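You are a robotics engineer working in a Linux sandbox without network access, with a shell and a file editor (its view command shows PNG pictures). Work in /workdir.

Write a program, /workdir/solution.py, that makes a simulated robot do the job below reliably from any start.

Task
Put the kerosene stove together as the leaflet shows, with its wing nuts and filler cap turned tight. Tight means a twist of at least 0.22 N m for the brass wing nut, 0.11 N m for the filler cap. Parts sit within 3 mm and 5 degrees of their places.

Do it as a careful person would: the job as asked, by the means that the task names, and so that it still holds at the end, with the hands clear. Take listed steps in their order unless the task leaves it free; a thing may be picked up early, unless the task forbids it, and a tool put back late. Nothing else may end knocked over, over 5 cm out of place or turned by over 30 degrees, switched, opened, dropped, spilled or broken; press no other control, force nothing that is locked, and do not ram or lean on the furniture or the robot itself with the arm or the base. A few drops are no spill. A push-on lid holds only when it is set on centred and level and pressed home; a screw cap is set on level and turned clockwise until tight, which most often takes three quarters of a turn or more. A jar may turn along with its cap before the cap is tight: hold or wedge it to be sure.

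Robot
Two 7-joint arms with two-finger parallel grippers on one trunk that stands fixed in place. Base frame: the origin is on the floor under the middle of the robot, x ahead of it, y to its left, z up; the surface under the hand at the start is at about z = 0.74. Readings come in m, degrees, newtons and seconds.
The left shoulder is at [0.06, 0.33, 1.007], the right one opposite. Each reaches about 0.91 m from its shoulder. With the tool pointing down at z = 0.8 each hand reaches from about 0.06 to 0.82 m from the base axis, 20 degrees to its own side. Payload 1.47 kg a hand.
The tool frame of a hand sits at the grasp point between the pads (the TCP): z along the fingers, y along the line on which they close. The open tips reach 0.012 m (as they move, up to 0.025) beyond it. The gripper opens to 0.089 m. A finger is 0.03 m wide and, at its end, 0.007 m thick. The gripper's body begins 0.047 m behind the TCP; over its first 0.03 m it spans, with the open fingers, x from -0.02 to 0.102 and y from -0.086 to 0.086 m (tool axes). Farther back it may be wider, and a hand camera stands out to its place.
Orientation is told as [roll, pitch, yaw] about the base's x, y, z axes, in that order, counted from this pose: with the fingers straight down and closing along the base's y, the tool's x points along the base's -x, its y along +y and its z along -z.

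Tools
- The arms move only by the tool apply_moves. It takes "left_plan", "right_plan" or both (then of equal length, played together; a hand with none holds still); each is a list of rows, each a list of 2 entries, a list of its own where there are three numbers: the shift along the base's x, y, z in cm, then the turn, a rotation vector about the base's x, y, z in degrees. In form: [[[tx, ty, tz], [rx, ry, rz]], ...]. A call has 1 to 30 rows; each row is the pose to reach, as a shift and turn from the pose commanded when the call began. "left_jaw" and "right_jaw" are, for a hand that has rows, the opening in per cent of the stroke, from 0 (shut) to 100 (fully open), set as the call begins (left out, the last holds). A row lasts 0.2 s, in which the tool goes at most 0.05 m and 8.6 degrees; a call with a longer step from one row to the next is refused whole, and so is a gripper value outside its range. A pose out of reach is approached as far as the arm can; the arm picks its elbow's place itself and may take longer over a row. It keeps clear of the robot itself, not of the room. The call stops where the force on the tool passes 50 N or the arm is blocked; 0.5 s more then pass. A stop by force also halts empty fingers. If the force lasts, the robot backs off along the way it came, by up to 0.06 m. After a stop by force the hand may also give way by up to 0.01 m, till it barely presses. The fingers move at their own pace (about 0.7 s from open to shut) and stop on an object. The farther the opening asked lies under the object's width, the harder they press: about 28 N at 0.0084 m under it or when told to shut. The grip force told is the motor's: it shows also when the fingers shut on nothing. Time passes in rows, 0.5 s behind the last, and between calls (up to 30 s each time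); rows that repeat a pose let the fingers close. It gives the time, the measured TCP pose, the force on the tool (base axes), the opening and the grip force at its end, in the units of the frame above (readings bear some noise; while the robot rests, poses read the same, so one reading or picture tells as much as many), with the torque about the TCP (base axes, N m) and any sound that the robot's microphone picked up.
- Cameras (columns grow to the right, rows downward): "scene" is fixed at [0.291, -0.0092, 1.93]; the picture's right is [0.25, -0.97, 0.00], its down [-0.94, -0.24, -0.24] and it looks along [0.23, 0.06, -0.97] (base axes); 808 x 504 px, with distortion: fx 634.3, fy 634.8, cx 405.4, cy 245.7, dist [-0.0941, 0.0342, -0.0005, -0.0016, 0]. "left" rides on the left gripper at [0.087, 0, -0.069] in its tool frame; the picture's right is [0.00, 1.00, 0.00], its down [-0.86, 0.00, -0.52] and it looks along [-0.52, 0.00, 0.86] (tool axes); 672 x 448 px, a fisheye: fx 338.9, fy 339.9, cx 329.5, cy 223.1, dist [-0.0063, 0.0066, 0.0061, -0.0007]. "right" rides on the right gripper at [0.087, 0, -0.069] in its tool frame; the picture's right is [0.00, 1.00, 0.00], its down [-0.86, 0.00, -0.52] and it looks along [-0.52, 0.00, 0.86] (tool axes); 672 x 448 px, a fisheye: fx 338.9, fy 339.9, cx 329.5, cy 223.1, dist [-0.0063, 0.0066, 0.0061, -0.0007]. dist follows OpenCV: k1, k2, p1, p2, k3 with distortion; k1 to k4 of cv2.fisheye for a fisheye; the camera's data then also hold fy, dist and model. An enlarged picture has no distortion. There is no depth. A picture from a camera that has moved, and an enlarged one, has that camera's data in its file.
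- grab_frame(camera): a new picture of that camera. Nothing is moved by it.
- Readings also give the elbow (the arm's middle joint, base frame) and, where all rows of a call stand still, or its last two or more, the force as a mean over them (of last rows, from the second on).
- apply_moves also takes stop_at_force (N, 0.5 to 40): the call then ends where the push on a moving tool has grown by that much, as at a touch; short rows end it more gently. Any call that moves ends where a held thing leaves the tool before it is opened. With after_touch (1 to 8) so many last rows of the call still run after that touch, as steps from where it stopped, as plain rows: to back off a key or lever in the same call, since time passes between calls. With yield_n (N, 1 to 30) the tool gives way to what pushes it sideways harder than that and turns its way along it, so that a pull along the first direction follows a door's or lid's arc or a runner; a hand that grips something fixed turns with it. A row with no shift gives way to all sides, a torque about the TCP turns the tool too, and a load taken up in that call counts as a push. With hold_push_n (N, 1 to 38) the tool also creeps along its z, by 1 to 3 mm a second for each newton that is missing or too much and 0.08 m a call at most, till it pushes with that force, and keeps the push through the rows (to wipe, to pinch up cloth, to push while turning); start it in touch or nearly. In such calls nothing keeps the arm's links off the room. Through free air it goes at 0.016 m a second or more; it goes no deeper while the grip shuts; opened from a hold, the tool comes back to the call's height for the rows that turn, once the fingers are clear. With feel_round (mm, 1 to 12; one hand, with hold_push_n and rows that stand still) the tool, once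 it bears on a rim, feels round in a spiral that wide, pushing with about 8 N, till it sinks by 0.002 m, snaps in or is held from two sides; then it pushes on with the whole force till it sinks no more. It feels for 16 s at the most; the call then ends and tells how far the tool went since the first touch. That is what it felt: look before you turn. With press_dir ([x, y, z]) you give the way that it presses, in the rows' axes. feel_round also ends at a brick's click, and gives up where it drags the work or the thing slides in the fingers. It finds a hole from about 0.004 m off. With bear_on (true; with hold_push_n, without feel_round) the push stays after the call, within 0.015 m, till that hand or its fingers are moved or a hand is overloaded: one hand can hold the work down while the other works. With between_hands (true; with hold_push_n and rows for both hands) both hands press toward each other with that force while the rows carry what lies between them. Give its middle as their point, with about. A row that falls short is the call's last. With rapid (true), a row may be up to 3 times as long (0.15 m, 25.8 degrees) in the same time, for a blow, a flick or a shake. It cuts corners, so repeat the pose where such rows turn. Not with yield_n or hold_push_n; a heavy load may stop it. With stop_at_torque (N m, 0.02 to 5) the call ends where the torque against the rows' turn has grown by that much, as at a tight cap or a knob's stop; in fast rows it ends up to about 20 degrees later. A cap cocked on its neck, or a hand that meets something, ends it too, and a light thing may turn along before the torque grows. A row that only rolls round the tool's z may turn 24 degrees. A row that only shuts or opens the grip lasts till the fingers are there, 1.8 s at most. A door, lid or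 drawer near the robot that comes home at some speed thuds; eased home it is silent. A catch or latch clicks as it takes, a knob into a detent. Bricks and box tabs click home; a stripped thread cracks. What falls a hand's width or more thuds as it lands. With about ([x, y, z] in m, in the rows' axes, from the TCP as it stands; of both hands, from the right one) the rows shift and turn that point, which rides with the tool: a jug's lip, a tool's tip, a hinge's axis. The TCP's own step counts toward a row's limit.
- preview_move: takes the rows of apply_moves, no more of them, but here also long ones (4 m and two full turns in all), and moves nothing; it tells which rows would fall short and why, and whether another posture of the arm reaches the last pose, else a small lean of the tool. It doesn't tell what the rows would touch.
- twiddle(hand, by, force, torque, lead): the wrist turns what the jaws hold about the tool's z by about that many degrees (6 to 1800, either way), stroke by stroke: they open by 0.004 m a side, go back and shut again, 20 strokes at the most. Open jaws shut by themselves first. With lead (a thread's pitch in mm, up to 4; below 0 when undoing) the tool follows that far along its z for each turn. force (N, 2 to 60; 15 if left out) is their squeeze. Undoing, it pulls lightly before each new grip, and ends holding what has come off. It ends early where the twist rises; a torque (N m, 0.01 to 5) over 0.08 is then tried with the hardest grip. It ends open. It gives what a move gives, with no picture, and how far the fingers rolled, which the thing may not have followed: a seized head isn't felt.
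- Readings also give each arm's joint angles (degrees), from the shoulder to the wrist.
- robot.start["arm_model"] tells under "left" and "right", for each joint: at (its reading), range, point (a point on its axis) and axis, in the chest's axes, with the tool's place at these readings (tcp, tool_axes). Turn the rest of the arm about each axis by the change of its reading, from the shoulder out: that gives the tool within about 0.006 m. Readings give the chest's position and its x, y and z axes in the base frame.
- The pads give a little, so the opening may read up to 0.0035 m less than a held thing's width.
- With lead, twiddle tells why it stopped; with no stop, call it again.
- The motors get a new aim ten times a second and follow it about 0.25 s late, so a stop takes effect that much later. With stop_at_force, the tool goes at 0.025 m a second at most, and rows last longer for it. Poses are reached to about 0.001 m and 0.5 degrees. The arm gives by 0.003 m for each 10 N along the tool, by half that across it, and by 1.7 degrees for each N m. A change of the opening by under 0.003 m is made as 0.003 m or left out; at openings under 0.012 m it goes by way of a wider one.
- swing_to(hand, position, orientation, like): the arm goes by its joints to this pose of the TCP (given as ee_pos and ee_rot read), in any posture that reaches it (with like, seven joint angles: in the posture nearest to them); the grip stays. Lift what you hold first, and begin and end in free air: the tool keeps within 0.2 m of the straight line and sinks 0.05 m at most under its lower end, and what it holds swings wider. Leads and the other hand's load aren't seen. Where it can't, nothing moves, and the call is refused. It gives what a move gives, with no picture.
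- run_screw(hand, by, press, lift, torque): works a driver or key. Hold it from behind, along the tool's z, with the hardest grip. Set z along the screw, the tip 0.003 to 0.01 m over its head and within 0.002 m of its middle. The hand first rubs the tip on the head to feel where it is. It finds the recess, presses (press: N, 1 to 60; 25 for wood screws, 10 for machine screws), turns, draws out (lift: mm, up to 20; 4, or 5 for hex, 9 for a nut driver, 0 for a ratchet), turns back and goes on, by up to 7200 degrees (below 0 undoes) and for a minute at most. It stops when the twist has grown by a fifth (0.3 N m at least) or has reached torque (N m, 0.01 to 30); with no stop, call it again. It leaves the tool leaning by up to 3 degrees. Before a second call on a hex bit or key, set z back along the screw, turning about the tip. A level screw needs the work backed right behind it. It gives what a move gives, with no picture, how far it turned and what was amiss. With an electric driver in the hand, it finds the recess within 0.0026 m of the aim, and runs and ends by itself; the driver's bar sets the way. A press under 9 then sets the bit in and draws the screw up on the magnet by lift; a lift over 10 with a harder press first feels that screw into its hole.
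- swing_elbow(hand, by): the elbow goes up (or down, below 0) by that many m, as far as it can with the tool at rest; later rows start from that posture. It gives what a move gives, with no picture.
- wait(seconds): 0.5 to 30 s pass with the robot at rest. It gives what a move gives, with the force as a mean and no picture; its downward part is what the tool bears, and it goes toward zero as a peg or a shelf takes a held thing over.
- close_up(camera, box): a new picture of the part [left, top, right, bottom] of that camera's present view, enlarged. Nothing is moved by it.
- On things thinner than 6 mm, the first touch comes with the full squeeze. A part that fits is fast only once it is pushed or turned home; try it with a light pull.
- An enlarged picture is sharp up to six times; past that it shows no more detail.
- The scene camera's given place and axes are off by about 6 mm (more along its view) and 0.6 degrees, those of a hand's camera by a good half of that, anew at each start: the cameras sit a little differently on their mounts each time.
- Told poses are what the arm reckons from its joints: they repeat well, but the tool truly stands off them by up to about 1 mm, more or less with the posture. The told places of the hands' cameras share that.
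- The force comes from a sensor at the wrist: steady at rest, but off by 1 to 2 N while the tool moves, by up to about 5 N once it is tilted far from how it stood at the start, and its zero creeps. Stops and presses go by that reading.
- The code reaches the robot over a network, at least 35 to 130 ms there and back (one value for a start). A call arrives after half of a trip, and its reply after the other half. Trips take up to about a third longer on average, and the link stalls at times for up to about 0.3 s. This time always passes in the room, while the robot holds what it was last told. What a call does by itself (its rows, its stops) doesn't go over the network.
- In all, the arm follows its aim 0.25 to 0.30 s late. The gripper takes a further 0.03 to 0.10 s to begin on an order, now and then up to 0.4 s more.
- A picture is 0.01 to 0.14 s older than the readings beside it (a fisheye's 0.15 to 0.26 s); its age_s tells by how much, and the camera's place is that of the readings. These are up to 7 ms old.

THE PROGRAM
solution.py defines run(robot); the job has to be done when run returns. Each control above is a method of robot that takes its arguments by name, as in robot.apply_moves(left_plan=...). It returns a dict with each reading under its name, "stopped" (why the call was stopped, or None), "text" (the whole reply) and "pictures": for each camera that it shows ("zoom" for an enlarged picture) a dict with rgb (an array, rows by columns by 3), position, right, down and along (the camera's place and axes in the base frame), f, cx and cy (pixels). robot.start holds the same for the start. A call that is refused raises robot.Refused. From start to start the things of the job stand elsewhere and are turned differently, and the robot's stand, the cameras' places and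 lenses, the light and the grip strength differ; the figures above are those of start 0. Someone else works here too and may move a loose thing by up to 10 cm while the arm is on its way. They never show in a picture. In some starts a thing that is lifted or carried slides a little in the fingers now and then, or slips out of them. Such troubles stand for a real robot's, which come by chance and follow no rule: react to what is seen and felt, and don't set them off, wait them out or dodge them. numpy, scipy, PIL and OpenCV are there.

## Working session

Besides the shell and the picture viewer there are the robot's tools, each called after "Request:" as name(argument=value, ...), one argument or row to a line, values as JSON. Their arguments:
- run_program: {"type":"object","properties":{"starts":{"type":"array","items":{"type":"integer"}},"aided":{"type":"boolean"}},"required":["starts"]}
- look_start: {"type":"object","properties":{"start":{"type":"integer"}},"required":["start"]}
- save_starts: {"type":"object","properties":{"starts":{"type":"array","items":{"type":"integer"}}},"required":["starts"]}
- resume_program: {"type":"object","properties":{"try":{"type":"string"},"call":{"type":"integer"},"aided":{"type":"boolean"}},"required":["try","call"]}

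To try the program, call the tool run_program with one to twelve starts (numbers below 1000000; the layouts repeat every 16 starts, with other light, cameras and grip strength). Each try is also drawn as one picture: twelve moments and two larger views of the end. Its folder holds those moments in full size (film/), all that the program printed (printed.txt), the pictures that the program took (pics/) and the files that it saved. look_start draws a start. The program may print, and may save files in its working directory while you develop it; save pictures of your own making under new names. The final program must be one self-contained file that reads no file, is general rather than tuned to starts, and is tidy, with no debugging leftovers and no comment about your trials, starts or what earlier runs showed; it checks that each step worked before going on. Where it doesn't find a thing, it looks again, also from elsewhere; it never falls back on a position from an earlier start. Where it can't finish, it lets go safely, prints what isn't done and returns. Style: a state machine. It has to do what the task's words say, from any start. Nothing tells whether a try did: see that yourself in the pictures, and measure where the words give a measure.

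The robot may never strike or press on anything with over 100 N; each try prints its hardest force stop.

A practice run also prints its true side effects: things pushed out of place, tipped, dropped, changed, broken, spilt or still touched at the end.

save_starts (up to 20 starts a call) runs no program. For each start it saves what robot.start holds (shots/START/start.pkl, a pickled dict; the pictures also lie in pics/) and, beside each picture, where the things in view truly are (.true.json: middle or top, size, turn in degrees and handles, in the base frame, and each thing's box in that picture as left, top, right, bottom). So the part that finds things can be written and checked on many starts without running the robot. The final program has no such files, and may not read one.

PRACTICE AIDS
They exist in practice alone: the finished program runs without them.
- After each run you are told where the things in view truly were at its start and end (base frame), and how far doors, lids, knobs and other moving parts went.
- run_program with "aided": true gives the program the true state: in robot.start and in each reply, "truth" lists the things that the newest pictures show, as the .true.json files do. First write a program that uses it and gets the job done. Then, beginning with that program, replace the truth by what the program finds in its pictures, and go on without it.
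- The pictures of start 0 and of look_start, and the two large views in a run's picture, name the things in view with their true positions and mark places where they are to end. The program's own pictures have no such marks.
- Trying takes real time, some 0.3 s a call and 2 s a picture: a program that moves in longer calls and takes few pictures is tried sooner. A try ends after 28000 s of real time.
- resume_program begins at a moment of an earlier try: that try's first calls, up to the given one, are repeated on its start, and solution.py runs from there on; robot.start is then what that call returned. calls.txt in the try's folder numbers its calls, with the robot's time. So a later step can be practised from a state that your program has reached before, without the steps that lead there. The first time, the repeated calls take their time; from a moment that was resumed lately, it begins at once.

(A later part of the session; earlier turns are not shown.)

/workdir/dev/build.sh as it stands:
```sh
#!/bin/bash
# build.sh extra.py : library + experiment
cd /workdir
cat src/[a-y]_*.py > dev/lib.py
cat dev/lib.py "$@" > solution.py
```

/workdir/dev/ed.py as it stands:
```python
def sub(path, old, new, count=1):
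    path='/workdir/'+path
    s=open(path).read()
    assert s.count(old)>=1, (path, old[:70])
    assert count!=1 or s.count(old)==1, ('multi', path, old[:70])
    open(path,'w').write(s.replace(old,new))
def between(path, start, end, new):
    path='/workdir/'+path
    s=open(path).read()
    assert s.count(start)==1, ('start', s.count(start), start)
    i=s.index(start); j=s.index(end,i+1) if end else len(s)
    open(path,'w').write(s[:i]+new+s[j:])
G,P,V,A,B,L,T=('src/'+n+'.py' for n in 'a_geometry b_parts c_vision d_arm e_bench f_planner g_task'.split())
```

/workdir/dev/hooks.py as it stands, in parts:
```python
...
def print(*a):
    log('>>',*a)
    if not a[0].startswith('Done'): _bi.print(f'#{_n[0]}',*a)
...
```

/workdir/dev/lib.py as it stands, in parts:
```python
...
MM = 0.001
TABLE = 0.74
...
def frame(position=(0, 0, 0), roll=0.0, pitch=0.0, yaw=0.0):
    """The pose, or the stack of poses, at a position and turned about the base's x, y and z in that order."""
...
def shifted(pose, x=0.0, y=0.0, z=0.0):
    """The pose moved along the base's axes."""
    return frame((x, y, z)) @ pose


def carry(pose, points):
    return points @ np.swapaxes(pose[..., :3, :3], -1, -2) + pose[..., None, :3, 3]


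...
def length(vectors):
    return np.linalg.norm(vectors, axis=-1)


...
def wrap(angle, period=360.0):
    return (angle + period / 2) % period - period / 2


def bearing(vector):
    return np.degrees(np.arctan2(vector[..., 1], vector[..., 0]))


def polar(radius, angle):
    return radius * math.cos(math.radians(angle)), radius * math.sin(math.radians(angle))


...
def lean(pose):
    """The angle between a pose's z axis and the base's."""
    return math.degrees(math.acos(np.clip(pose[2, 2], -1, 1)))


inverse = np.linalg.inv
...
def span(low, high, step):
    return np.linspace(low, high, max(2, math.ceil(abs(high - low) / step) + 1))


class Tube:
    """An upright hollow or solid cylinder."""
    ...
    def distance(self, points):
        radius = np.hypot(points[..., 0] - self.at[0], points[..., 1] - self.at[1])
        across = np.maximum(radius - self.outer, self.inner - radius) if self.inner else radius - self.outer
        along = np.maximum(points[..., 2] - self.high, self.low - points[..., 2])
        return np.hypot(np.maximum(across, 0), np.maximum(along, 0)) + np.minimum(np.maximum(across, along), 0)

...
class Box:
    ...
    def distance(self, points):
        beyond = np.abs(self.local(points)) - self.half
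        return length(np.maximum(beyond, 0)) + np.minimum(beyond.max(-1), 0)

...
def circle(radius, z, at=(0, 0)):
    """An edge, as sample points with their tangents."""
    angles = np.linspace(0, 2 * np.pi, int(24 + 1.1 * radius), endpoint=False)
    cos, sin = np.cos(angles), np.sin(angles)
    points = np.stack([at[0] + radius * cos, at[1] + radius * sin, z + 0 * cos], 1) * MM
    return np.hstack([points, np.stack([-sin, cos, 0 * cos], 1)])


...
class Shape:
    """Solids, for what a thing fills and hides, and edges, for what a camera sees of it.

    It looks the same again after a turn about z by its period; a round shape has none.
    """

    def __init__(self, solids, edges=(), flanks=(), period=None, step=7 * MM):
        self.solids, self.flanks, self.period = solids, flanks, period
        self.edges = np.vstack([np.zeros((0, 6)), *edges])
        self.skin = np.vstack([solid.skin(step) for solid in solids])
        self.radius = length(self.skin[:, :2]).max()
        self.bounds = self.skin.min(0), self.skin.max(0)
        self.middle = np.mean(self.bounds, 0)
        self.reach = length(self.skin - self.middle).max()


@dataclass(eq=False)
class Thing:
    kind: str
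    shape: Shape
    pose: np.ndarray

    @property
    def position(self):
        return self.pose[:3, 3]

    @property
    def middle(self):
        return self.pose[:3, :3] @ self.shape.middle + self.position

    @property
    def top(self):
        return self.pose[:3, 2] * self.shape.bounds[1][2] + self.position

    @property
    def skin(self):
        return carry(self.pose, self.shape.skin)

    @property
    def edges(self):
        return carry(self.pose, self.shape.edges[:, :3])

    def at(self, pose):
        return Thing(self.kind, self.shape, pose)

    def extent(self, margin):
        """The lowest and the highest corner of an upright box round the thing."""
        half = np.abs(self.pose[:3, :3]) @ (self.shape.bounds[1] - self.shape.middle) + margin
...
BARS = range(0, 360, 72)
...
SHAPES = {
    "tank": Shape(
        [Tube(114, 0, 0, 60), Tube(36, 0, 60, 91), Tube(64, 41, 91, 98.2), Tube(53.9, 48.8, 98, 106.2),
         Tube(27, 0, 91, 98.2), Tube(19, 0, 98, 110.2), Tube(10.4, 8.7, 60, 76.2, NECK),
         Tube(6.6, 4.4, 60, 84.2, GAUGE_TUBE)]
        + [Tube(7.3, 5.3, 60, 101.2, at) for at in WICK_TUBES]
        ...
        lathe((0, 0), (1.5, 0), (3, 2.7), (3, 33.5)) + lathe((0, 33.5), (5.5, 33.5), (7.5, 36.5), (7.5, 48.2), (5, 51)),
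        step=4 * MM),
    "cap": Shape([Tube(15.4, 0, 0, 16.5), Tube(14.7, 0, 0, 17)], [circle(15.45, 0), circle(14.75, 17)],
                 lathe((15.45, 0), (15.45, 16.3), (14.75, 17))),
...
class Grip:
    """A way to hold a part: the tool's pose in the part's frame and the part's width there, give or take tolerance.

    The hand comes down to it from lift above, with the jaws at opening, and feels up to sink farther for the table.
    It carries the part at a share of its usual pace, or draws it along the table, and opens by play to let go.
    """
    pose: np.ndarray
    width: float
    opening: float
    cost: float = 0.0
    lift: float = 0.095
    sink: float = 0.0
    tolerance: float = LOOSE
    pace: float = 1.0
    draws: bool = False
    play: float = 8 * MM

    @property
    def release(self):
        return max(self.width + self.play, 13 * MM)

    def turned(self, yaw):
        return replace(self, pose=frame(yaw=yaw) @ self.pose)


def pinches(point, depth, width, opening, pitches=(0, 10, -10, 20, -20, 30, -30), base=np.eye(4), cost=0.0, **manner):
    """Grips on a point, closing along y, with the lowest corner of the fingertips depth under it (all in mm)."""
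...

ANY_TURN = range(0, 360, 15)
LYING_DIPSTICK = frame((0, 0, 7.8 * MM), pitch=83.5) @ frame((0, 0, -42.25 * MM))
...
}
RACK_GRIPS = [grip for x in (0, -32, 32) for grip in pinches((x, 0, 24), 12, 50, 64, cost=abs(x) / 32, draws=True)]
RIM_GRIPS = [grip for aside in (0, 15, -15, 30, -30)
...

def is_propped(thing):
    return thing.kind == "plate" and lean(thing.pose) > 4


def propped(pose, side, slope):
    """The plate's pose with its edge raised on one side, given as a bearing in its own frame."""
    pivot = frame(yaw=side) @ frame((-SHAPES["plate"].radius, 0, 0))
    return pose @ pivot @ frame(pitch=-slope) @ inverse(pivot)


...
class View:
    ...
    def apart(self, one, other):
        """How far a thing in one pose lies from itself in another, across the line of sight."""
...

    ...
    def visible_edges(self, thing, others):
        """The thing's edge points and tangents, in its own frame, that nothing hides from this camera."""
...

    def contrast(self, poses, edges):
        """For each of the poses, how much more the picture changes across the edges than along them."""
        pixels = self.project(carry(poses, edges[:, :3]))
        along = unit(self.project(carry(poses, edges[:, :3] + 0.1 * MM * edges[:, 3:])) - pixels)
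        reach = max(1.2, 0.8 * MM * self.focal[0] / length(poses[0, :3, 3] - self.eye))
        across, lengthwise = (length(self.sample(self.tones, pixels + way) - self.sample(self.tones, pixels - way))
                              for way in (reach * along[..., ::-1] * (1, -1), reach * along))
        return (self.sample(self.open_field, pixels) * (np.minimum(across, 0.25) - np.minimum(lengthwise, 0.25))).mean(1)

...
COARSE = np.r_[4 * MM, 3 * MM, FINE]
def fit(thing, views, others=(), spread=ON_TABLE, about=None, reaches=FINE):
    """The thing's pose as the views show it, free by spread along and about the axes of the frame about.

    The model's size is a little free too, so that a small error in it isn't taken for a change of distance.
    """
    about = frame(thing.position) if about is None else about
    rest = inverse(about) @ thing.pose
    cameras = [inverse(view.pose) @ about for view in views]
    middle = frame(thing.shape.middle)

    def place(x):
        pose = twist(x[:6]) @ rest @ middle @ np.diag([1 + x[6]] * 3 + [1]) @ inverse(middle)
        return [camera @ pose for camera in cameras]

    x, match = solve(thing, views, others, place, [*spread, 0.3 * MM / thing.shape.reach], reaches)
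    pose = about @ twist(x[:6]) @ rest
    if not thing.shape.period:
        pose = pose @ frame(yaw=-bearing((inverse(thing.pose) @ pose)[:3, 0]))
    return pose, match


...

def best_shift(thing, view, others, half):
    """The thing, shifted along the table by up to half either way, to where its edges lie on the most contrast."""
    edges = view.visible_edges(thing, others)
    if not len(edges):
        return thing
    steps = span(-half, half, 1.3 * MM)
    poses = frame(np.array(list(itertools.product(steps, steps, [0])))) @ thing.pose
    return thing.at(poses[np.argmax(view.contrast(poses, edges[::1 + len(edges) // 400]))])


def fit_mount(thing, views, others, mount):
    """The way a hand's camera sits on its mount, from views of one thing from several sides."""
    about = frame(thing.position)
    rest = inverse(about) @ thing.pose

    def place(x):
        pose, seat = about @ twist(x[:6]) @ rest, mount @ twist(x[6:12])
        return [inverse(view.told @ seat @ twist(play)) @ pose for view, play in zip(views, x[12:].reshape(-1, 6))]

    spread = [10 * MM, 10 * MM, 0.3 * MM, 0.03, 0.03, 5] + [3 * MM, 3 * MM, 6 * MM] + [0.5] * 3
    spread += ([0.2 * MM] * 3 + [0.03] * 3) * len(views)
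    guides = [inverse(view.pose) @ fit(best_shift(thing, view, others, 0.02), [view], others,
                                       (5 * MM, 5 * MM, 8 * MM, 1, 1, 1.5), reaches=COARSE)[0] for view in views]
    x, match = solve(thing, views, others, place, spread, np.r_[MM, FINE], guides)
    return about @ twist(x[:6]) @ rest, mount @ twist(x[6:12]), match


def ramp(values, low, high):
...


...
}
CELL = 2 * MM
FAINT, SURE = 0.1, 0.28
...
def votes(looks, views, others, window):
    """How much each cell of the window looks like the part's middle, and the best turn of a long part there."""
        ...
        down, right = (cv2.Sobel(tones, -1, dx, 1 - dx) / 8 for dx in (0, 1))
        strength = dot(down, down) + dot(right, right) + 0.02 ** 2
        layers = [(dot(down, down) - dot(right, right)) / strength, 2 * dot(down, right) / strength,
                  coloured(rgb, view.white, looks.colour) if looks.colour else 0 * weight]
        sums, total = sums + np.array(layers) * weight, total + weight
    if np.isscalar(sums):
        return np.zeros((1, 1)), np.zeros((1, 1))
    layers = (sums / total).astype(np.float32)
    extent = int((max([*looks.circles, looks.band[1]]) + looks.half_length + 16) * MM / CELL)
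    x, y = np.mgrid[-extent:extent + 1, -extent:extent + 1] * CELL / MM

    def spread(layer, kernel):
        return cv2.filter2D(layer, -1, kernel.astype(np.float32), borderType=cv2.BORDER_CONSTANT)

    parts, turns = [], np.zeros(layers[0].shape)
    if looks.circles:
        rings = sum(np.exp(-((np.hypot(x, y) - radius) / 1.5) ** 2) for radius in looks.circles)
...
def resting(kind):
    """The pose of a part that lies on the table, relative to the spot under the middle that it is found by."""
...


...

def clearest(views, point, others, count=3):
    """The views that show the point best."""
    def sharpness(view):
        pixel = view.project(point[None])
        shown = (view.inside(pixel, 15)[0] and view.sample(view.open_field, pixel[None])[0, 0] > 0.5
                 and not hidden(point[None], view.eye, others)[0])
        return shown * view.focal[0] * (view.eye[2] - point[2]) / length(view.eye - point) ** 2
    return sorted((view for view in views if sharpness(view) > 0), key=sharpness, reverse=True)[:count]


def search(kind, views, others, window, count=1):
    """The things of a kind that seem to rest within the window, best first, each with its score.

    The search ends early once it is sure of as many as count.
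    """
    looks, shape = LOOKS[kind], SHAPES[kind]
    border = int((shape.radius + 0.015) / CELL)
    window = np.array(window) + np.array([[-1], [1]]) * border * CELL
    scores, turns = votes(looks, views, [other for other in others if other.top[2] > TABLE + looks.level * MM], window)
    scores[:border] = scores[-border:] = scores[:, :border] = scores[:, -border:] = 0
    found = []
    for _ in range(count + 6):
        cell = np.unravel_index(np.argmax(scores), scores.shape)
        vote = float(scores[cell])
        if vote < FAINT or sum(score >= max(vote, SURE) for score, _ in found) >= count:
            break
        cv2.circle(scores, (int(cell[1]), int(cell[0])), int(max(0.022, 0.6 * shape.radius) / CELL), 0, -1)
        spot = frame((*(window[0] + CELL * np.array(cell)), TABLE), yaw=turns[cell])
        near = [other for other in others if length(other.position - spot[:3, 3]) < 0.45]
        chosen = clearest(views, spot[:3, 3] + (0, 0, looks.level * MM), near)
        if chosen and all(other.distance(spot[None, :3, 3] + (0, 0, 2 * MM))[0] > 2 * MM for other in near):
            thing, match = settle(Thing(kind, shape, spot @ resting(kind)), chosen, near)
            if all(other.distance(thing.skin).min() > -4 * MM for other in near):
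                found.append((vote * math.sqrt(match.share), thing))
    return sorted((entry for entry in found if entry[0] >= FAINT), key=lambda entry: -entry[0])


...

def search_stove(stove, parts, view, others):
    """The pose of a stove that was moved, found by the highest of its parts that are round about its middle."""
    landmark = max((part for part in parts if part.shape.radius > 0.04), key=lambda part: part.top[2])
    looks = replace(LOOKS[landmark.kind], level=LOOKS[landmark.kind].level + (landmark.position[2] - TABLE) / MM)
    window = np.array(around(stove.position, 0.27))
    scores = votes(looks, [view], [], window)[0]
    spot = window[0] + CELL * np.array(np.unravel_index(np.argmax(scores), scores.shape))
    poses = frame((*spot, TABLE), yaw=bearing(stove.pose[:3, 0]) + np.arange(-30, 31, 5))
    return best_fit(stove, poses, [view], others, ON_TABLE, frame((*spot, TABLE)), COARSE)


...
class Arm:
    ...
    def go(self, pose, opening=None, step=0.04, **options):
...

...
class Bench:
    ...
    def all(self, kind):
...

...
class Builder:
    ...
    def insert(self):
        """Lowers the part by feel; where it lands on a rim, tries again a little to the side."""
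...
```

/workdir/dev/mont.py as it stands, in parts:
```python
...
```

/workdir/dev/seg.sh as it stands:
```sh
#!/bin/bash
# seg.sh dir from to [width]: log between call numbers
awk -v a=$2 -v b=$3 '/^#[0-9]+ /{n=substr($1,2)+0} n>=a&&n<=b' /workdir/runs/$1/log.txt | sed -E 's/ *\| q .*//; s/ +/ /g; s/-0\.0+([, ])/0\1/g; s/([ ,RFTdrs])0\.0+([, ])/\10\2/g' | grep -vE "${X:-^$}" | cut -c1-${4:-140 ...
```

View /tmp/m.png

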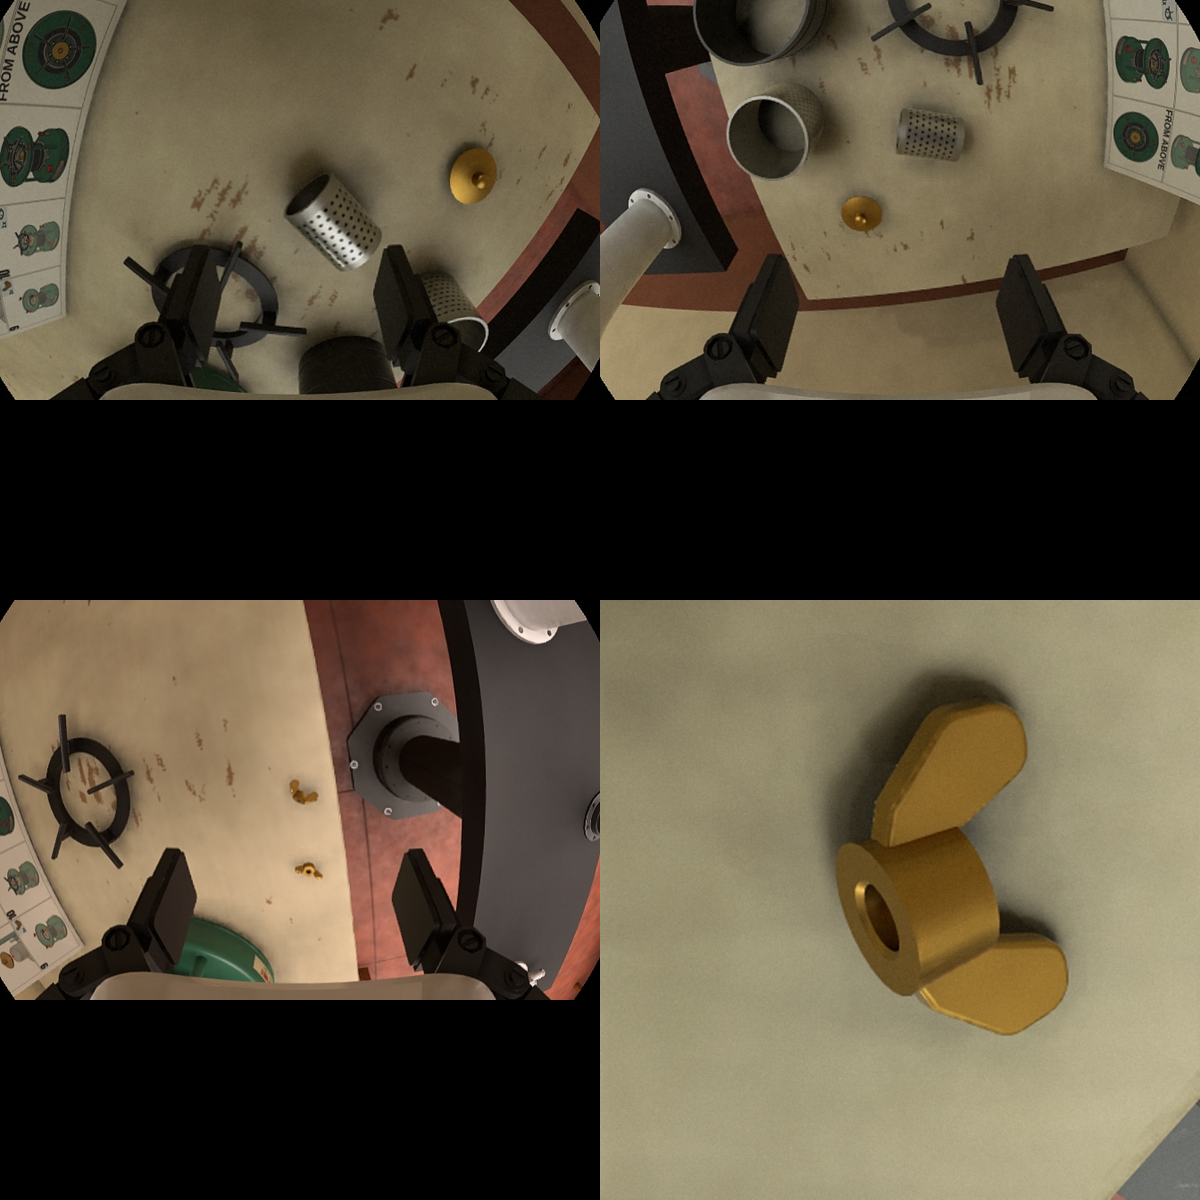

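```bash
cd /workdir; X='^#' dev/seg.sh 042_start65 38 100 200 | grep -E 'wicks|rack|>>|== seek' | head -30; echo; X='^#' dev/seg.sh 042_start64 38 95 200 | grep -E 'wicks|take_stock|discover rack|>>|== seek'; X='^#' dev/seg.sh 042_start64 160 186 200 | grep -E 'rack|dipstick|>>'; echo; X='^#' dev/seg.sh 042_start72 36 60 250 | grep -E 'nut'; X='^#' dev/seg.sh 042_start72 592 626 250 | grep -vE '^=='; X='^#' dev/seg.sh 042_start72 375 378 250; dev/seg.sh 042_start66 56 64 200
```

```text
 search discover rack [(0.42, '[303.9,267.6,740.0 | 0,0,87.8]'), (0.33, '[300.6,202.2,740.0 | 0,0.0,90.7]'), (0.32, '[300.0,326.5,740.0 | 0,0,90.7]')]
== seek wick real 224
 fit_on_table take_stock rack M(0.25,186) d-0.9,-1.3,0 r0,0.0,0.6 s0.0
 wicks ['302,228', '301,196']
 fit review rack M(0.83,262) d-2.4,-0.8,-0.1 r0,0,2.0 s-0.7
>> Done: wick.
 fit review rack M(0.92,284) d-2.0,-0.1,-0.1 r0,0,2.0 s-0.7
>> Done: wick.
>> Looking again for the wick.
== seek wick real 329
 fit_on_table take_stock rack M(0.55,414) d-3.1,-6.6,-0.2 r0,0,2.0 s-0.1
 wicks []
>> Looking again for the wick.
== seek wick real 349
 fit_on_table take_stock rack M(0.61,513) d-0.3,7.5,-0.4 r-0.1,0,0.1 s-0.2
 wicks ['299,357', '299,325', '299,293', '300,261']

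 search discover rack [(0.76, '[370.6,411.2,740.0 | 0,0.0,87.2]')]
== seek wick real 191
 fit_on_table take_stock rack M(0.48,399) d-2.7,-8.2,0.2 r0,0,0 s-0.8
 wicks ['372,493', '371,461']
>> Done: wick.
>> Done: wick.
>> Looking again for the wick.
== seek wick real 312
 fit_on_table take_stock rack M(0.62,421) d1.6,6.4,-0.1 r0,0,0 s-0.7
 wicks ['371,435', '369,403', '368,371', '366,340']
>> Done: wick.
== plan dipstick real 479
 errand dipstick left seat 10.1 0,-30,-123 -> 0,54,-104 cpu 1
== fetch dipstick real 480
 fit review rack M(0.58,123) d-0.4,2.5,0 r0,0,0 s-0.4
 fit review dipstick M(0.25,24) d-4.3,2.0,0 r0.3,0.4,-4.7 s0.2
 search review dipstick [(0.87, '[367.3,582.5,743.8 | 1.1,84.6,144.0]')]
>> The dipstick stands elsewhere now.
== plan dipstick real 486
 errand dipstick left seat 10.1 -0,-31,-37 -> 0,54,-104 cpu 1
== fetch dipstick real 487
 fit review rack M(0.57,165) d-3.9,4.6,0 r0,0.0,-0.3 s-0.3
>> The rack stands elsewhere now.
 fit review dipstick M(0.78,76) d-1.5,-1.7,0 r-0.2,0.2,-2.6 s-2.9
== plan dipstick real 492
 errand dipstick left seat 10.1 -0,-31,-37 -> 0,54,-104 cpu 1
== fetch dipstick real 493
 fit review rack M(0.58,170) d0.2,0,0 r0,0.0,0.1 s-0.3
 fit review dipstick M(0.76,74) d-1.5,-1.6,0 r-0.2,0.1,-2.5 s-2.8
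 find_near fetch dipstick M(0.93,90) d-0.6,-1.8,-0.9 r0.5,1.1,-2.4 s-0.3
== pick dipstick real 497
== aim dipstick real 505
 fit look_at_load dipstick M(0.75,63) d0.3,-0.4,0.3 r0.4,0.4,0.5 s-0.6
 best_fit look_at_load dipstick M(0.76,64) d0.7,-0.5,-0.1 r0.4,0.5,0.5 s-1.2
== insert dipstick real 517
== release dipstick real 525
== check dipstick real 528
 fit shows_seated dipstick M(0.84,61) d0,-0.1,0 r0,0.2,0 s0.1
>> Done: dipstick.
 fit review rack M(0.32,83) d-3.6,-2.6,0 r0,0.0,0.2 s0.0
 search review rack [(0.65, '[369.8,391.4,740.0 | 0,0,87.0]')]
>> The rack stands elsewhere now.
 fit review rack M(0.55,146) d0.4,-0.1,0 r0,0,0 s-0.3

 search discover nut [(0.24, '[314.7,249.6,740.0 | 0,0.0,91.7]'), (0.19, '[857.4,-346.8,740.0 | 0,0,-37.3]'), (0.16, '[345.2,-82.9,740.0 | 0,0.0,-76.6]'), (0.13, '[885.6,-43.5,740.0 | 0,0,-59.1]'), (0.13, '[801.5,702.6,740.0 | 0,0,60.5]'), (0.12, '[6
 fit_on_table settle nut M(0.81,122) d-0.2,0.7,0 r0,0,0.5 s-1.1
 find_near confirm nut M(0.81,122) d0,0,0 r0,0,0 s-1.1
 fit_on_table settle nut M(0.16,23) d-0.2,0.6,0 r0,0,4.9 s-0.2
 find_near confirm nut M(0.25,34) d-0.1,-2.0,0 r0,0,-9.0 s0.2
 fit_on_table settle nut M(0.38,62) d-1.6,0.9,0 r0,0,4.1 s-0.9
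 find_near confirm nut M(0.93,151) d-1.8,-3.2,0 r0,0,-0.2 s-0.1
 fit_on_table settle nut M(0.11,18) d1.2,2.0,0 r0,0,4.4 s-0.1
 find_near confirm nut M(0.18,24) d-1.5,0,0 r0,0,11.2 s-0.4
 fit_on_table settle nut M(0.13,21) d1.9,0.3,0 r0,0,-9.1 s-0.3
 find_near confirm nut M(0.19,28) d3.5,-4.6,0 r0,0,-28.7 s-0.1
>> Done: nut.
>> Looking again for the nut.
 search discover nut [(0.23, '[599.7,-62.2,740.0 | 0,0.0,28.5]'), (0.2, '[622.1,-19.5,740.0 | 0,0,-81.5]'), (0.19, '[340.0,-21.4,740.0 | 0,0,-78.3]'), (0.18, '[847.6,-369.8,740.0 | 0,0.0,-0.6]'), (0.17, '[296.9,-112.8,740.0 | 0,0,-68.8]')]
 fit_on_table settle nut M(0.14,21) d-1.6,0,0 r0,0,-3.5 s-0.2
 find_near confirm nut M(0.20,30) d-3.8,-2.3,0 r0,0,-9.9 s-0.2
 fit_on_table settle nut M(0.10,16) d0.5,0.3,0 r0,0,0.4 s-0.1
 find_near confirm nut M(0.21,30) d-3.7,3.9,0 r0,0,1.0 s0.0
 fit_on_table settle nut M(0.81,120) d-0.9,0.2,0 r0,0,-0.7 s-0.3
 find_near confirm nut M(0.81,121) d0,0.0,0 r0,0,0.0 s-0.3
 errand nut left seat 4.6 -0,-10,10 -> 0,-10,-120 cpu 0
 fit review tank M(0.75,60) d2.4,-7.1,0 r0,0.0,-2.7 s0.0
>> The tank stands elsewhere now.
 fit review nut M(0.82,121) d0.3,-1.8,0 r0,0,0.3 s-2.1
 errand nut left seat 4.3 -0,-10,10 -> 0,-10,-123 cpu 0
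 fit review tank M(0.80,63) d-0.6,-1.0,0 r0,0.0,-0.7 s0.0
 fit review nut M(0.84,125) d0.1,-1.6,0 r0,0,0.3 s-2.2
 find_near fetch nut M(0.83,123) d0.6,-1.1,0 r0,0.0,0 s-0.6
 fit review plate M(0.84,232) d0.5,-0.2,-0.1 r0,0,-0.2 s-0.8
 fit review rack M(0.71,89) d-8.1,1.7,0 r0,0,3.0 s-0.1
>> The rack stands elsewhere now.
== plan plate real 1039
 errand plate left seat 0.9 15,-8,-161 -> 17,-0,110 cpu 1
== fetch plate real 1041
 fit review plate M(0.79,218) d0.8,-0.1,0 r0,0,-0.1 s-0.4
 fit review rack M(0.71,89) d-0.8,-0.7,0 r0,0,0.5 s-0.1
 find_near fetch plate M(0.81,339) d1.3,-0.7,-0.1 r-0.1,-0.1,0.2 s-0.8
== pick plate real 1044
#56 t132 l11 force=25 P620.4,211.5,828.0 R0.4,-0.3,-122.4 F2.2,-9.4,0.4 T-0.11,0.06,0.11 w22.8/25
#57 t134 l1 jaw=46.1 P620.3,211.5,828.0 R0.4,-0.3,-122.4 F0.4,0.2,0.1 T-0.04,0.06,0.01 w40.5/0
#58 t136 l8 P620.5,220.1,959.5 R0,0.0,-122.4 F0.2,0.2,0.5 T-0.04,0.04,0.01 w40.5/0
 find_near slide tank M(0.67,599) d0.3,-3.4,0 r0,0,2.1 s-0.0
>> Setback: the tank wouldn't slide (it fell short).
== recover wick real 252
#60 t138 l1 jaw=56.7 P620.5,220.0,959.3 R0,0.0,-122.4 F0.2,0.3,0.6 T-0.04,0.03,0 w50.3/0
#61 t140 l5 P620.9,219.7,1019.1 R0,0.0,-122.4 F0.5,-0.2,0.6 T0.03,0.08,0.01 w50.3/0
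== plan wick real 255
 errand wick left seat 1.0 0,-0,-89 -> 0,-0,-174 cpu 1
== fetch wick real 257
#62 t143 l10 jaw=24.7 P441.8,342.4,913.1 R0.2,0.3,-88.7 F0.6,0.2,1.1 T-0.04,0.10,0.01 w21.8/0
 fit review rack M(0.72,203) d-1.3,-0.1,0 r0,0,-0.2 s-0.0
 fit review dipstick M(0.81,77) d-0.1,0.1,0 r0.1,0,-0.7 s-2.3
 find_near fetch wick M(1.00,60) d-0.8,-0.2,0 r0,0,0 s-0.1
== pick wick real 262
```

```bash
cd /workdir; ls runs/042_start65/*take_stock* runs/042_start64/*take_stock*; python dev/mont.py /tmp/m.png 3 520 $(ls runs/042_start65/*take_stock* | head -1) $(ls runs/042_start64/*take_stock* | head -1) $(ls runs/042_start72/kept/*right.png | sed -n 6p)
```

```text
runs/042_start64/o0051_take_stock_rack.jpg
runs/042_start64/o0092_take_stock_rack.jpg
runs/042_start65/o0050_take_stock_rack.jpg
runs/042_start65/o0092_take_stock_rack.jpg
runs/042_start65/o0100_take_stock_rack.jpg
```

View /tmp/m.png

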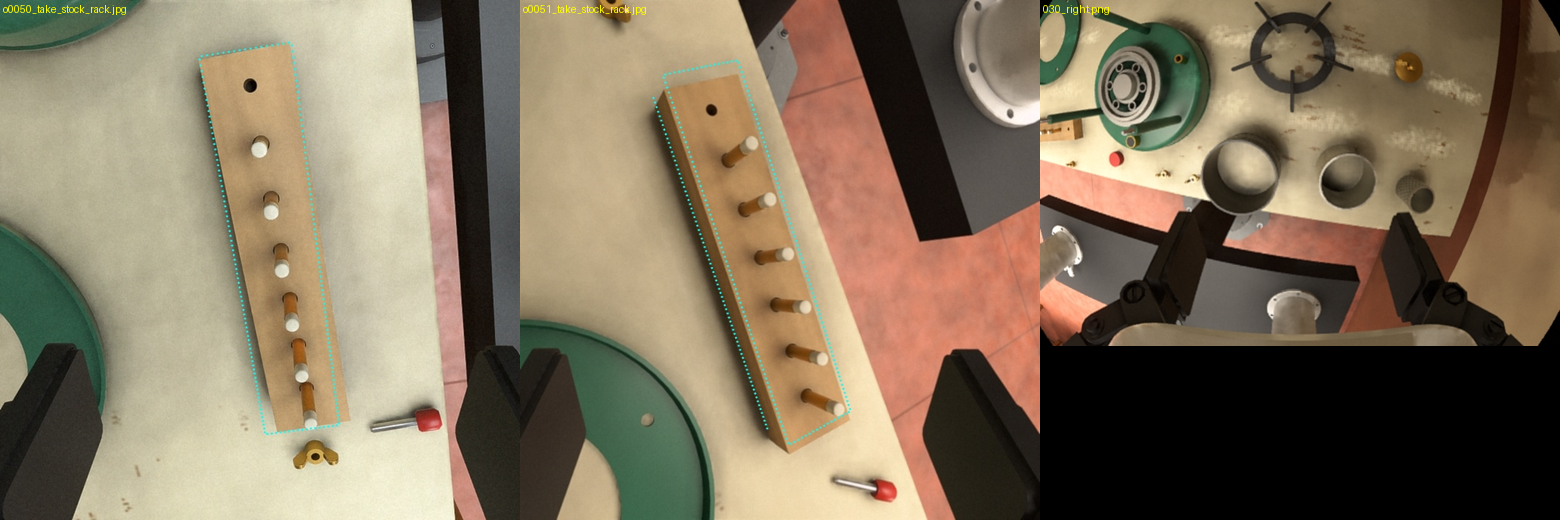

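```bash
cd /workdir; PYTHONPATH=dev python - <<'EOF'
from ed import *
# geometry
sub(G,'''    It looks the same again after a turn about z by its period; a round shape has none.
    """

    def __init__(self, solids, edges=(), flanks=(), period=None, step=7 * MM):''','''    It looks the same again after a turn about z by its period; a round shape has none. It is found by its heart.
    """

    def __init__(self, solids, edges=(), flanks=(), period=None, step=7 * MM, heart=None):''')
sub(G,'''        self.reach = length(self.skin - self.middle).max()
''','''        self.heart = np.array([0, 0, heart or self.middle[2]])
        self.reach = length(self.skin - self.middle).max()
''')
sub(G,'''    @property
    def top(self):''','''    @property
    def standing(self):
        return lean(self.pose) < 45

    @property
    def spot(self):
        """The level frame on the table under the heart; a lying thing's top points along its x."""
        heart = self.pose[:3, :3] @ self.shape.heart + self.position
        return frame((*heart[:2], TABLE), yaw=bearing(self.pose[:3, 2 if abs(self.pose[2, 2]) < 0.9 else 0]))

    @property
    def top(self):''')
# parts
sub(P,'''        step=4 * MM),
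    "cap": Shape([Tube(15.4, 0, 0, 16.5), Tube(14.7, 0, 0, 17)], [circle(15.45, 0), circle(14.75, 17)],''','''        step=4 * MM, heart=42.25 * MM),
    "cap": Shape([Tube(15.4, 11.5, 0, 16.5), Tube(14.7, 0, 14, 17)], [circle(11.5, 0), circle(15.45, 0), circle(14.75, 17)],''')
sub(P,'''    The hand comes down to it from lift above, with the jaws at opening, and feels up to sink farther for the table.
    It carries''','''    The hand comes down from lift above, with the jaws at opening, goes the last bit, thrust, along its fingers,
    and feels up to sink farther for the table. It carries''')
sub(P,''' the part at a share of its usual pace, or draws it along the table, and opens by play to let go.''',''' the part at a share of its usual pace, or draws it along
    the table, and opens by play to let go.''')
sub(P,'''    sink: float = 0.0
''','''    thrust: float = 0.0
    sink: float = 0.0
''')
between(P,'ANY_TURN = range(0, 360, 15)','RACK_GRIPS = ','''def resting(kind, slant):
    """The pose of a part that touches the table, relative to its spot, when its top leans by slant toward x."""
    pose = frame(pitch=slant) @ frame(yaw=90 * (kind == "nut" and slant > 0)) @ frame(-SHAPES[kind].heart)
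    return shifted(pose, z=-carry(pose, SHAPES[kind].skin)[:, 2].min())


ANY_TURN = range(0, 360, 15)


@dataclass
class Lie:
    """A way for a part to rest, and the grips for it, each also after the turns about the part's axis.

    A fallen part is righted: let go on the table at that slant, it tips on to its foot, or to its side first.
    """
    slant: float
    grips: list = ()
    turns: range = (0,)
    righted: float = None
    on_table: bool = True


def lying(kind, slant, height, depth, width, righted=None):
    """The lie of a small part on its side, to be pinched at a height on its axis."""
    pose = resting(kind, slant)
    point = carry(pose, np.array([[0, 0, height * MM]]))[0] / MM
    return Lie(slant, pinches(point, depth, width, width + 13, (35, 45, 25, 55, 0, 15, -15, -30, -45), inverse(pose),
                              sink=2 * MM * (point[2] - depth < 1)), righted=righted)


def toppled(kind, grips):
    """The lie of a sleeve on its side: the grips at its rim serve to right it, those at both its ends to turn it."""
    radius, height = SHAPES[kind].radius / MM, SHAPES[kind].bounds[1][2] / MM
    return Lie(90, grips + pinches((0, 0, 2 * radius - 6), 10, height, 89, (0, 15, -15),
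                                   inverse(resting(kind, 90)) @ frame(yaw=90)), righted=10)


STEEP = (-40, -30, -50, 40, 30, 50)
LIES = {
    "tank": [Lie(0)],
    "rack": [Lie(0)],
    "wick": [Lie(0, pinches((0, 0, 56), 10, 8, 22, (0, 10, -10, 20, -20)), ANY_TURN[:12], on_table=False),
             lying("wick", 90, 52, 3.4, 8)],
    "dipstick": [lying("dipstick", 83.5, 42.25, 6.7, 15)],
    "cap": [Lie(0, pinches((0, 0, 11), 7, 30.4, 44, (0,)) + pinches((0, 0, 11), 9, 30.4, 44, (20, -20, 40, -40), cost=3),
                ANY_TURN[:12]),
            lying("cap", 90, 8.5, 9, 30.4, righted=20),
            replace(lying("cap", 180, 8.5, 7, 30.4, righted=95), turns=ANY_TURN)],
    "narrow sleeve": [Lie(0, pinches((0, 0, 58), 12, 52, 70), ANY_TURN[:12]),
                      toppled("narrow sleeve", pinches((0, 0, 52), 18, 52, 70, STEEP))],
    "spreader": [Lie(0, pinches((0, 0, 22), 9, 15, 34), ANY_TURN[:12]), lying("spreader", 137, 7.5, 10, 56, righted=50)],
    "wide sleeve": [Lie(0, pinches((0, 43.2, 73), 5, 5.7, 22), ANY_TURN),
                    toppled("wide sleeve", pinches((0, 43.8, 74), 7, 4.5, 20, STEEP, thrust=0.03))],
    "chimney": [Lie(0, pinches((0, 57.5, 79), 5, 5, 22), ANY_TURN),
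                toppled("chimney", pinches((0, 58, 80), 8, 4.5, 20, STEEP, thrust=0.03))],
    "plate": [Lie(0, pinches((0, 0, 1), 1, 57.65, 65, (0,), frame((0, -90 * MM, 0.7 * MM), roll=-1.2), sink=5 * MM,
                             tolerance=0.25 * MM, pace=0.5), range(0, 360, 20)),
              Lie(7.7, pinches((0, 0, 1), 1, 58.6, 80, (0,), frame((0, -93.5 * MM, -4.5 * MM), roll=-17), pace=0.7,
                               play=14 * MM), range(0, 360, 20), on_table=False)],
    "nut": [Lie(0, pinches((0, 0, 5), 3, 14.5, 26) + pinches((0, 0, 13), 8, 34, 44, base=frame(yaw=90), cost=1.5)),
            lying("nut", 94, 13, 5.8, 34, righted=20), lying("nut", 120, 13, 3.4, 34, righted=33)],
    "pan ring": [Lie(0, pinches((53, 0, 36), 9, 6, 22, (0,)) + pinches((53, 0, 36), 11, 6, 22, (10, -10, 20, -20), cost=3),
                     BARS)],
}
LIES["dipstick"][0].grips += pinches((-11, 0, 7.5), 6.3, 15, 27, (0,), inverse(resting("dipstick", 83.5)), cost=2)
''')
between(P,'def is_propped(thing):','def propped(','''def lie_of(thing):
    return min(LIES[thing.kind], key=lambda lie: abs(lie.slant - lean(thing.pose)))


def is_propped(thing):
    return lie_of(thing) is LIES["plate"][1]


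''')
# vision
sub(V,'''    def contrast(self, poses, edges):''','''    def contrast(self, poses, edges, grain):''')
sub(V,'''max(1.2, 0.8 * MM * self.focal[0]''','''max(1.2, 0.6 * grain * self.focal[0]''')
sub(V,'''    if not thing.shape.period:
        pose''','''    if not thing.shape.period and abs(pose[2, 2]) > 0.9:
        pose''')
between(V,'def best_shift(','def fit_mount(','''def best_place(thing, views, others, yaws=(0,), steps=0, grain=1.3 * MM, about=None):
    """The thing, turned about its spot and shifted by up to steps grains, where its edges lie on the most contrast."""
    about = thing.spot if about is None else about
    shifts = frame(grain * np.array(list(itertools.product(*[range(-steps, steps + 1)] * 2, [0]))))
    best = -np.inf, thing
    for pose in about @ frame(yaw=np.array(yaws)) @ inverse(about) @ thing.pose:
        poses, scores = shifts @ pose, np.zeros(len(shifts))
        for view in views:
            edges = view.visible_edges(thing.at(pose), others)
            if len(edges):
                scores += view.contrast(poses, edges[::1 + len(edges) * len(poses) * len(yaws) // 500000], grain)
        if scores.max() > max(best[0], 0):
            best = scores.max(), thing.at(poses[np.argmax(scores)])
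    return best[1]


''')
sub(V,"fit(best_shift(thing, view, others, 0.02), [view], others,","fit(best_place(thing, [view], others, steps=15), [view], others,")
between(V,'@dataclass\nclass Looks:','CELL = 2 * MM','''@dataclass
class Looks:
    """How a part shows from above at a slant: edges and a coloured band round its heart, at one level (all in mm).

    They are round, or oblong if longer tells by how much each end lies farther out than the sides. The same colour
    just beyond the band counts against the part, by the factor apart.
    """
    level: float
    edges: tuple = ()
    colour: str = None
    band: tuple = (0, 0)
    longer: float = 0
    apart: float = 1
    slant: float = 0


LOOKS = {
    "tank": [Looks(98, (27, 41, 64))],
    "plate": [Looks(7, (62, 120), "green", (66, 116))],
    "pan ring": [Looks(10, (54, 72), "black", (56, 70))],
    "chimney": [Looks(84, (57, 60)), Looks(60, (61,), longer=-19, slant=90)],
    "wide sleeve": [Looks(78, (43, 46)), Looks(46, (47,), longer=-8, slant=90)],
    "narrow sleeve": [Looks(68, (23, 26)), Looks(26, (26.5,), longer=8, slant=90)],
    "spreader": [Looks(9, (28,), "brass", (0, 26)), Looks(18, (), "brass", (0, 22), slant=137)],
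    "rack": [Looks(28, (), "wood", (0, 23), longer=95)],
    "cap": [Looks(17, (15,), "red", (0, 14)), Looks(20, (), "red", (0, 11), slant=90)],
    "dipstick": [Looks(8, (), "red", (0, 7), apart=2.5, slant=83.5)],
    "nut": [Looks(9, (), "brass", (0, 8))],
    "wick": [Looks(4, (4,), "amber", (0, 3), longer=23, slant=90)],
}
''')
sub(V,'''    "wood":''','''    "amber": lambda red, blue, light: ramp(red, 0.1, 0.25) * ramp(-blue, 0.25, 0.55),
    "wood":''')
between(V,'    extent = int((max([*looks.circles','def clearest(','''    extent = int((max([*looks.edges, looks.band[1]]) * (1.3 if looks.longer else 1) + max(0, looks.longer) + 16) * MM / CELL)
    x, y = np.mgrid[-extent:extent + 1, -extent:extent + 1] * CELL / MM

    def spread(layer, kernel):
        return cv2.filter2D(layer, -1, kernel.astype(np.float32), borderType=cv2.BORDER_CONSTANT)

    def score(yaw):
        (cos, sin), parts = polar(1, yaw), []
        radius = (np.maximum(np.abs(x * cos + y * sin) - looks.longer, np.abs(y * cos - x * sin)) if looks.longer
                  else np.hypot(x, y))
        if looks.edges:
            rings = sum(np.exp(-((radius - edge) / 1.5) ** 2) for edge in looks.edges)
            angle = 2 * np.arctan2(*np.gradient(radius)[::-1])
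            parts.append((spread(layers[0], rings * np.cos(angle)) + spread(layers[1], rings * np.sin(angle))) / rings.sum())
        if looks.colour:
            band = (radius >= looks.band[0]) & (radius <= looks.band[1])
            rim = (radius > looks.band[1] + 5) & (radius < looks.band[1] + 14)
            parts.append(spread(layers[2], band / band.sum() - looks.apart * rim / rim.sum()))
        return np.prod(np.maximum(parts, 0), 0) ** (1 / len(parts))

    yaws = np.arange(0, 180 if looks.longer else 1, 4)
    scores = np.array([score(yaw) for yaw in yaws], np.float32)
    return scores.max(0), yaws[scores.argmax(0)]


''')
between(V,'def search(kind, views','def search_stove(','''def search(kind, looks, views, others, window, count=1):
    """The things of a kind and with these looks that seem to rest within the window, best first, each with its score.

    The search ends early once it is sure of as many as count.
    """
    shape = SHAPES[kind]
    border = int((shape.reach + 0.015) / CELL)
    window = np.array(window) + np.array([[-1], [1]]) * border * CELL
    scores, turns = votes(looks, views, [other for other in others if other.top[2] > TABLE + looks.level * MM], window)
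    scores[:border] = scores[-border:] = scores[:, :border] = scores[:, -border:] = 0
    found = []
    for _ in range(count + 6):
        cell = np.unravel_index(np.argmax(scores), scores.shape)
        vote, place = float(scores[cell]), window[0] + CELL * np.array(cell)
        if vote < FAINT or sum(score >= max(vote, SURE) for score, _ in found) >= count:
            break
        cv2.circle(scores, (int(cell[1]), int(cell[0])), int(max(0.022, 0.6 * shape.radius) / CELL), 0, -1)
        outward = bearing(place - window.mean(0)) * bool(looks.slant)
        spot = frame((*place, TABLE), yaw=outward + wrap(turns[cell] - outward, 180))
        near = [other for other in others if length(other.position - spot[:3, 3]) < 0.45]
        chosen = clearest(views, spot[:3, 3] + (0, 0, looks.level * MM), near)
        if chosen and all(other.distance(spot[None, :3, 3] + (0, 0, 2 * MM))[0] > 2 * MM for other in near):
            pose, match = settle(Thing(kind, shape, spot @ resting(kind, looks.slant)), chosen, near)
            if all(other.distance(carry(pose, shape.skin)).min() > -4 * MM for other in near):
                found.append((vote * math.sqrt(match.share), Thing(kind, shape, pose)))
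    return sorted((entry for entry in found if entry[0] >= FAINT), key=lambda entry: -entry[0])


def settle(thing, views, others):
    """The pose of a thing on the table whose place is roughly known, and whose turn is not unless it is the rack."""
    shape = thing.shape
    half = 5 if thing.kind == "rack" else (shape.period or 0) / 2 if thing.standing else 90 if shape.reach > 0.04 else 180
    if thing.standing and LOOKS[thing.kind][0].edges:
        thing = best_place(thing, views, others, steps=4)
        thing = best_place(thing, views, others, span(-half, half, 1.5), about=thing.pose)
    else:
        grain = np.clip(shape.reach / 15, 1.3 * MM, 3.5 * MM)
        thing = best_place(thing, views, others, span(-half, half, math.degrees(grain / shape.reach)), 4, grain)
    return fit_on_table(thing, views, others)


def fit_on_table(thing, views, others):
    """The pose of a thing that rests on the table."""
    if thing.standing:
        return fit(thing, views, others, reaches=COARSE)
    return fit(thing, views, others, (5 * MM, 5 * MM, 0.2 * MM, 5 if thing.shape.period else 0.01, 1.5, 10), thing.spot, COARSE)


def find_near(thing, views, others):
    """The pose of a thing that rests on the table within some millimetres of where it is thought to be."""
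    pose, match = fit_on_table(thing, views, others)
    settled, better = settle(thing.at(pose), views, others)
    return (settled, better) if better.share > match.share + 0.03 else (pose, match)


def find_lie(thing, views, others):
    """The pose of a thing that rests about where it is thought to be, on whichever of its sides."""
    return max((find_near(thing.at(thing.spot @ resting(thing.kind, lie.slant)), views, others)
                for lie in LIES[thing.kind] if lie.on_table), key=lambda fitted: fitted[1].share ** 2 * fitted[1].count)


''')
sub(V,'''    looks = replace(LOOKS[landmark.kind], level=LOOKS[landmark.kind].level + (landmark.position[2] - TABLE) / MM)
''','''    looks = LOOKS[landmark.kind][0]
    looks = replace(looks, level=looks.level + (landmark.position[2] - TABLE) / MM)
''')
EOF
dev/build.sh; python -c "
import sys; sys.path.insert(0,'dev')
from lib import *
for k in LIES:
  for l in LIES[k]: print(k,l.slant,len(l.grips),(carry(resting(k,l.slant),SHAPES[k].heart[None])*1000).round(1), l.grips and l.grips[0].sink)
" | tr '\n' ';'
```

```text
tank 0 0 [[  0.    0.  105.5]] ();rack 0 0 [[ 0.  0. 16.]] ();wick 0 10 [[ 0.  0. 30.]] 0.0;wick 90 18 [[0.  0.  3.9]] 0.002;dipstick 83.5 20 [[0. 0. 8.]] 0.0;cap 0 10 [[0.  0.  8.5]] 0.0;cap 90 18 [[ 0.   0.  15.4]] 0.0;cap 180 18 [[0.  0.  8.5]] 0.0;narrow sleeve 0 14 [[ 0.  0. 34.]] 0.0;narrow sleeve 90 18 [[ 0.  0. 26.]] 0.0;spreader 0 14 [[ 0.  0. 14.]] 0.0;spreader 137 18 [[ 0.   0.  15.4]] 0.0;wide sleeve 0 14 [[ 0.  0. 39.]] 0.0;wide sleeve 90 18 [[ 0.  0. 46.]] 0.0;chimney 0 14 [[ 0.  0. 42.]] 0.0;chimney 90 18 [[ 0.  0. 60.]] 0.0;plate 0 2 [[0. 0. 6.]] 0.005;plate 7.7 2 [[ 0.   0.  22.1]] 0.0;nut 0 28 [[0.  0.  8.5]] 0.0;nut 94 18 [[0. 0. 7.]] 0.002;nut 120 18 [[0.  0.  6.3]] 0.002;pan ring 0 10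 [[ 0.   0.  20.5]] 0.0;
```

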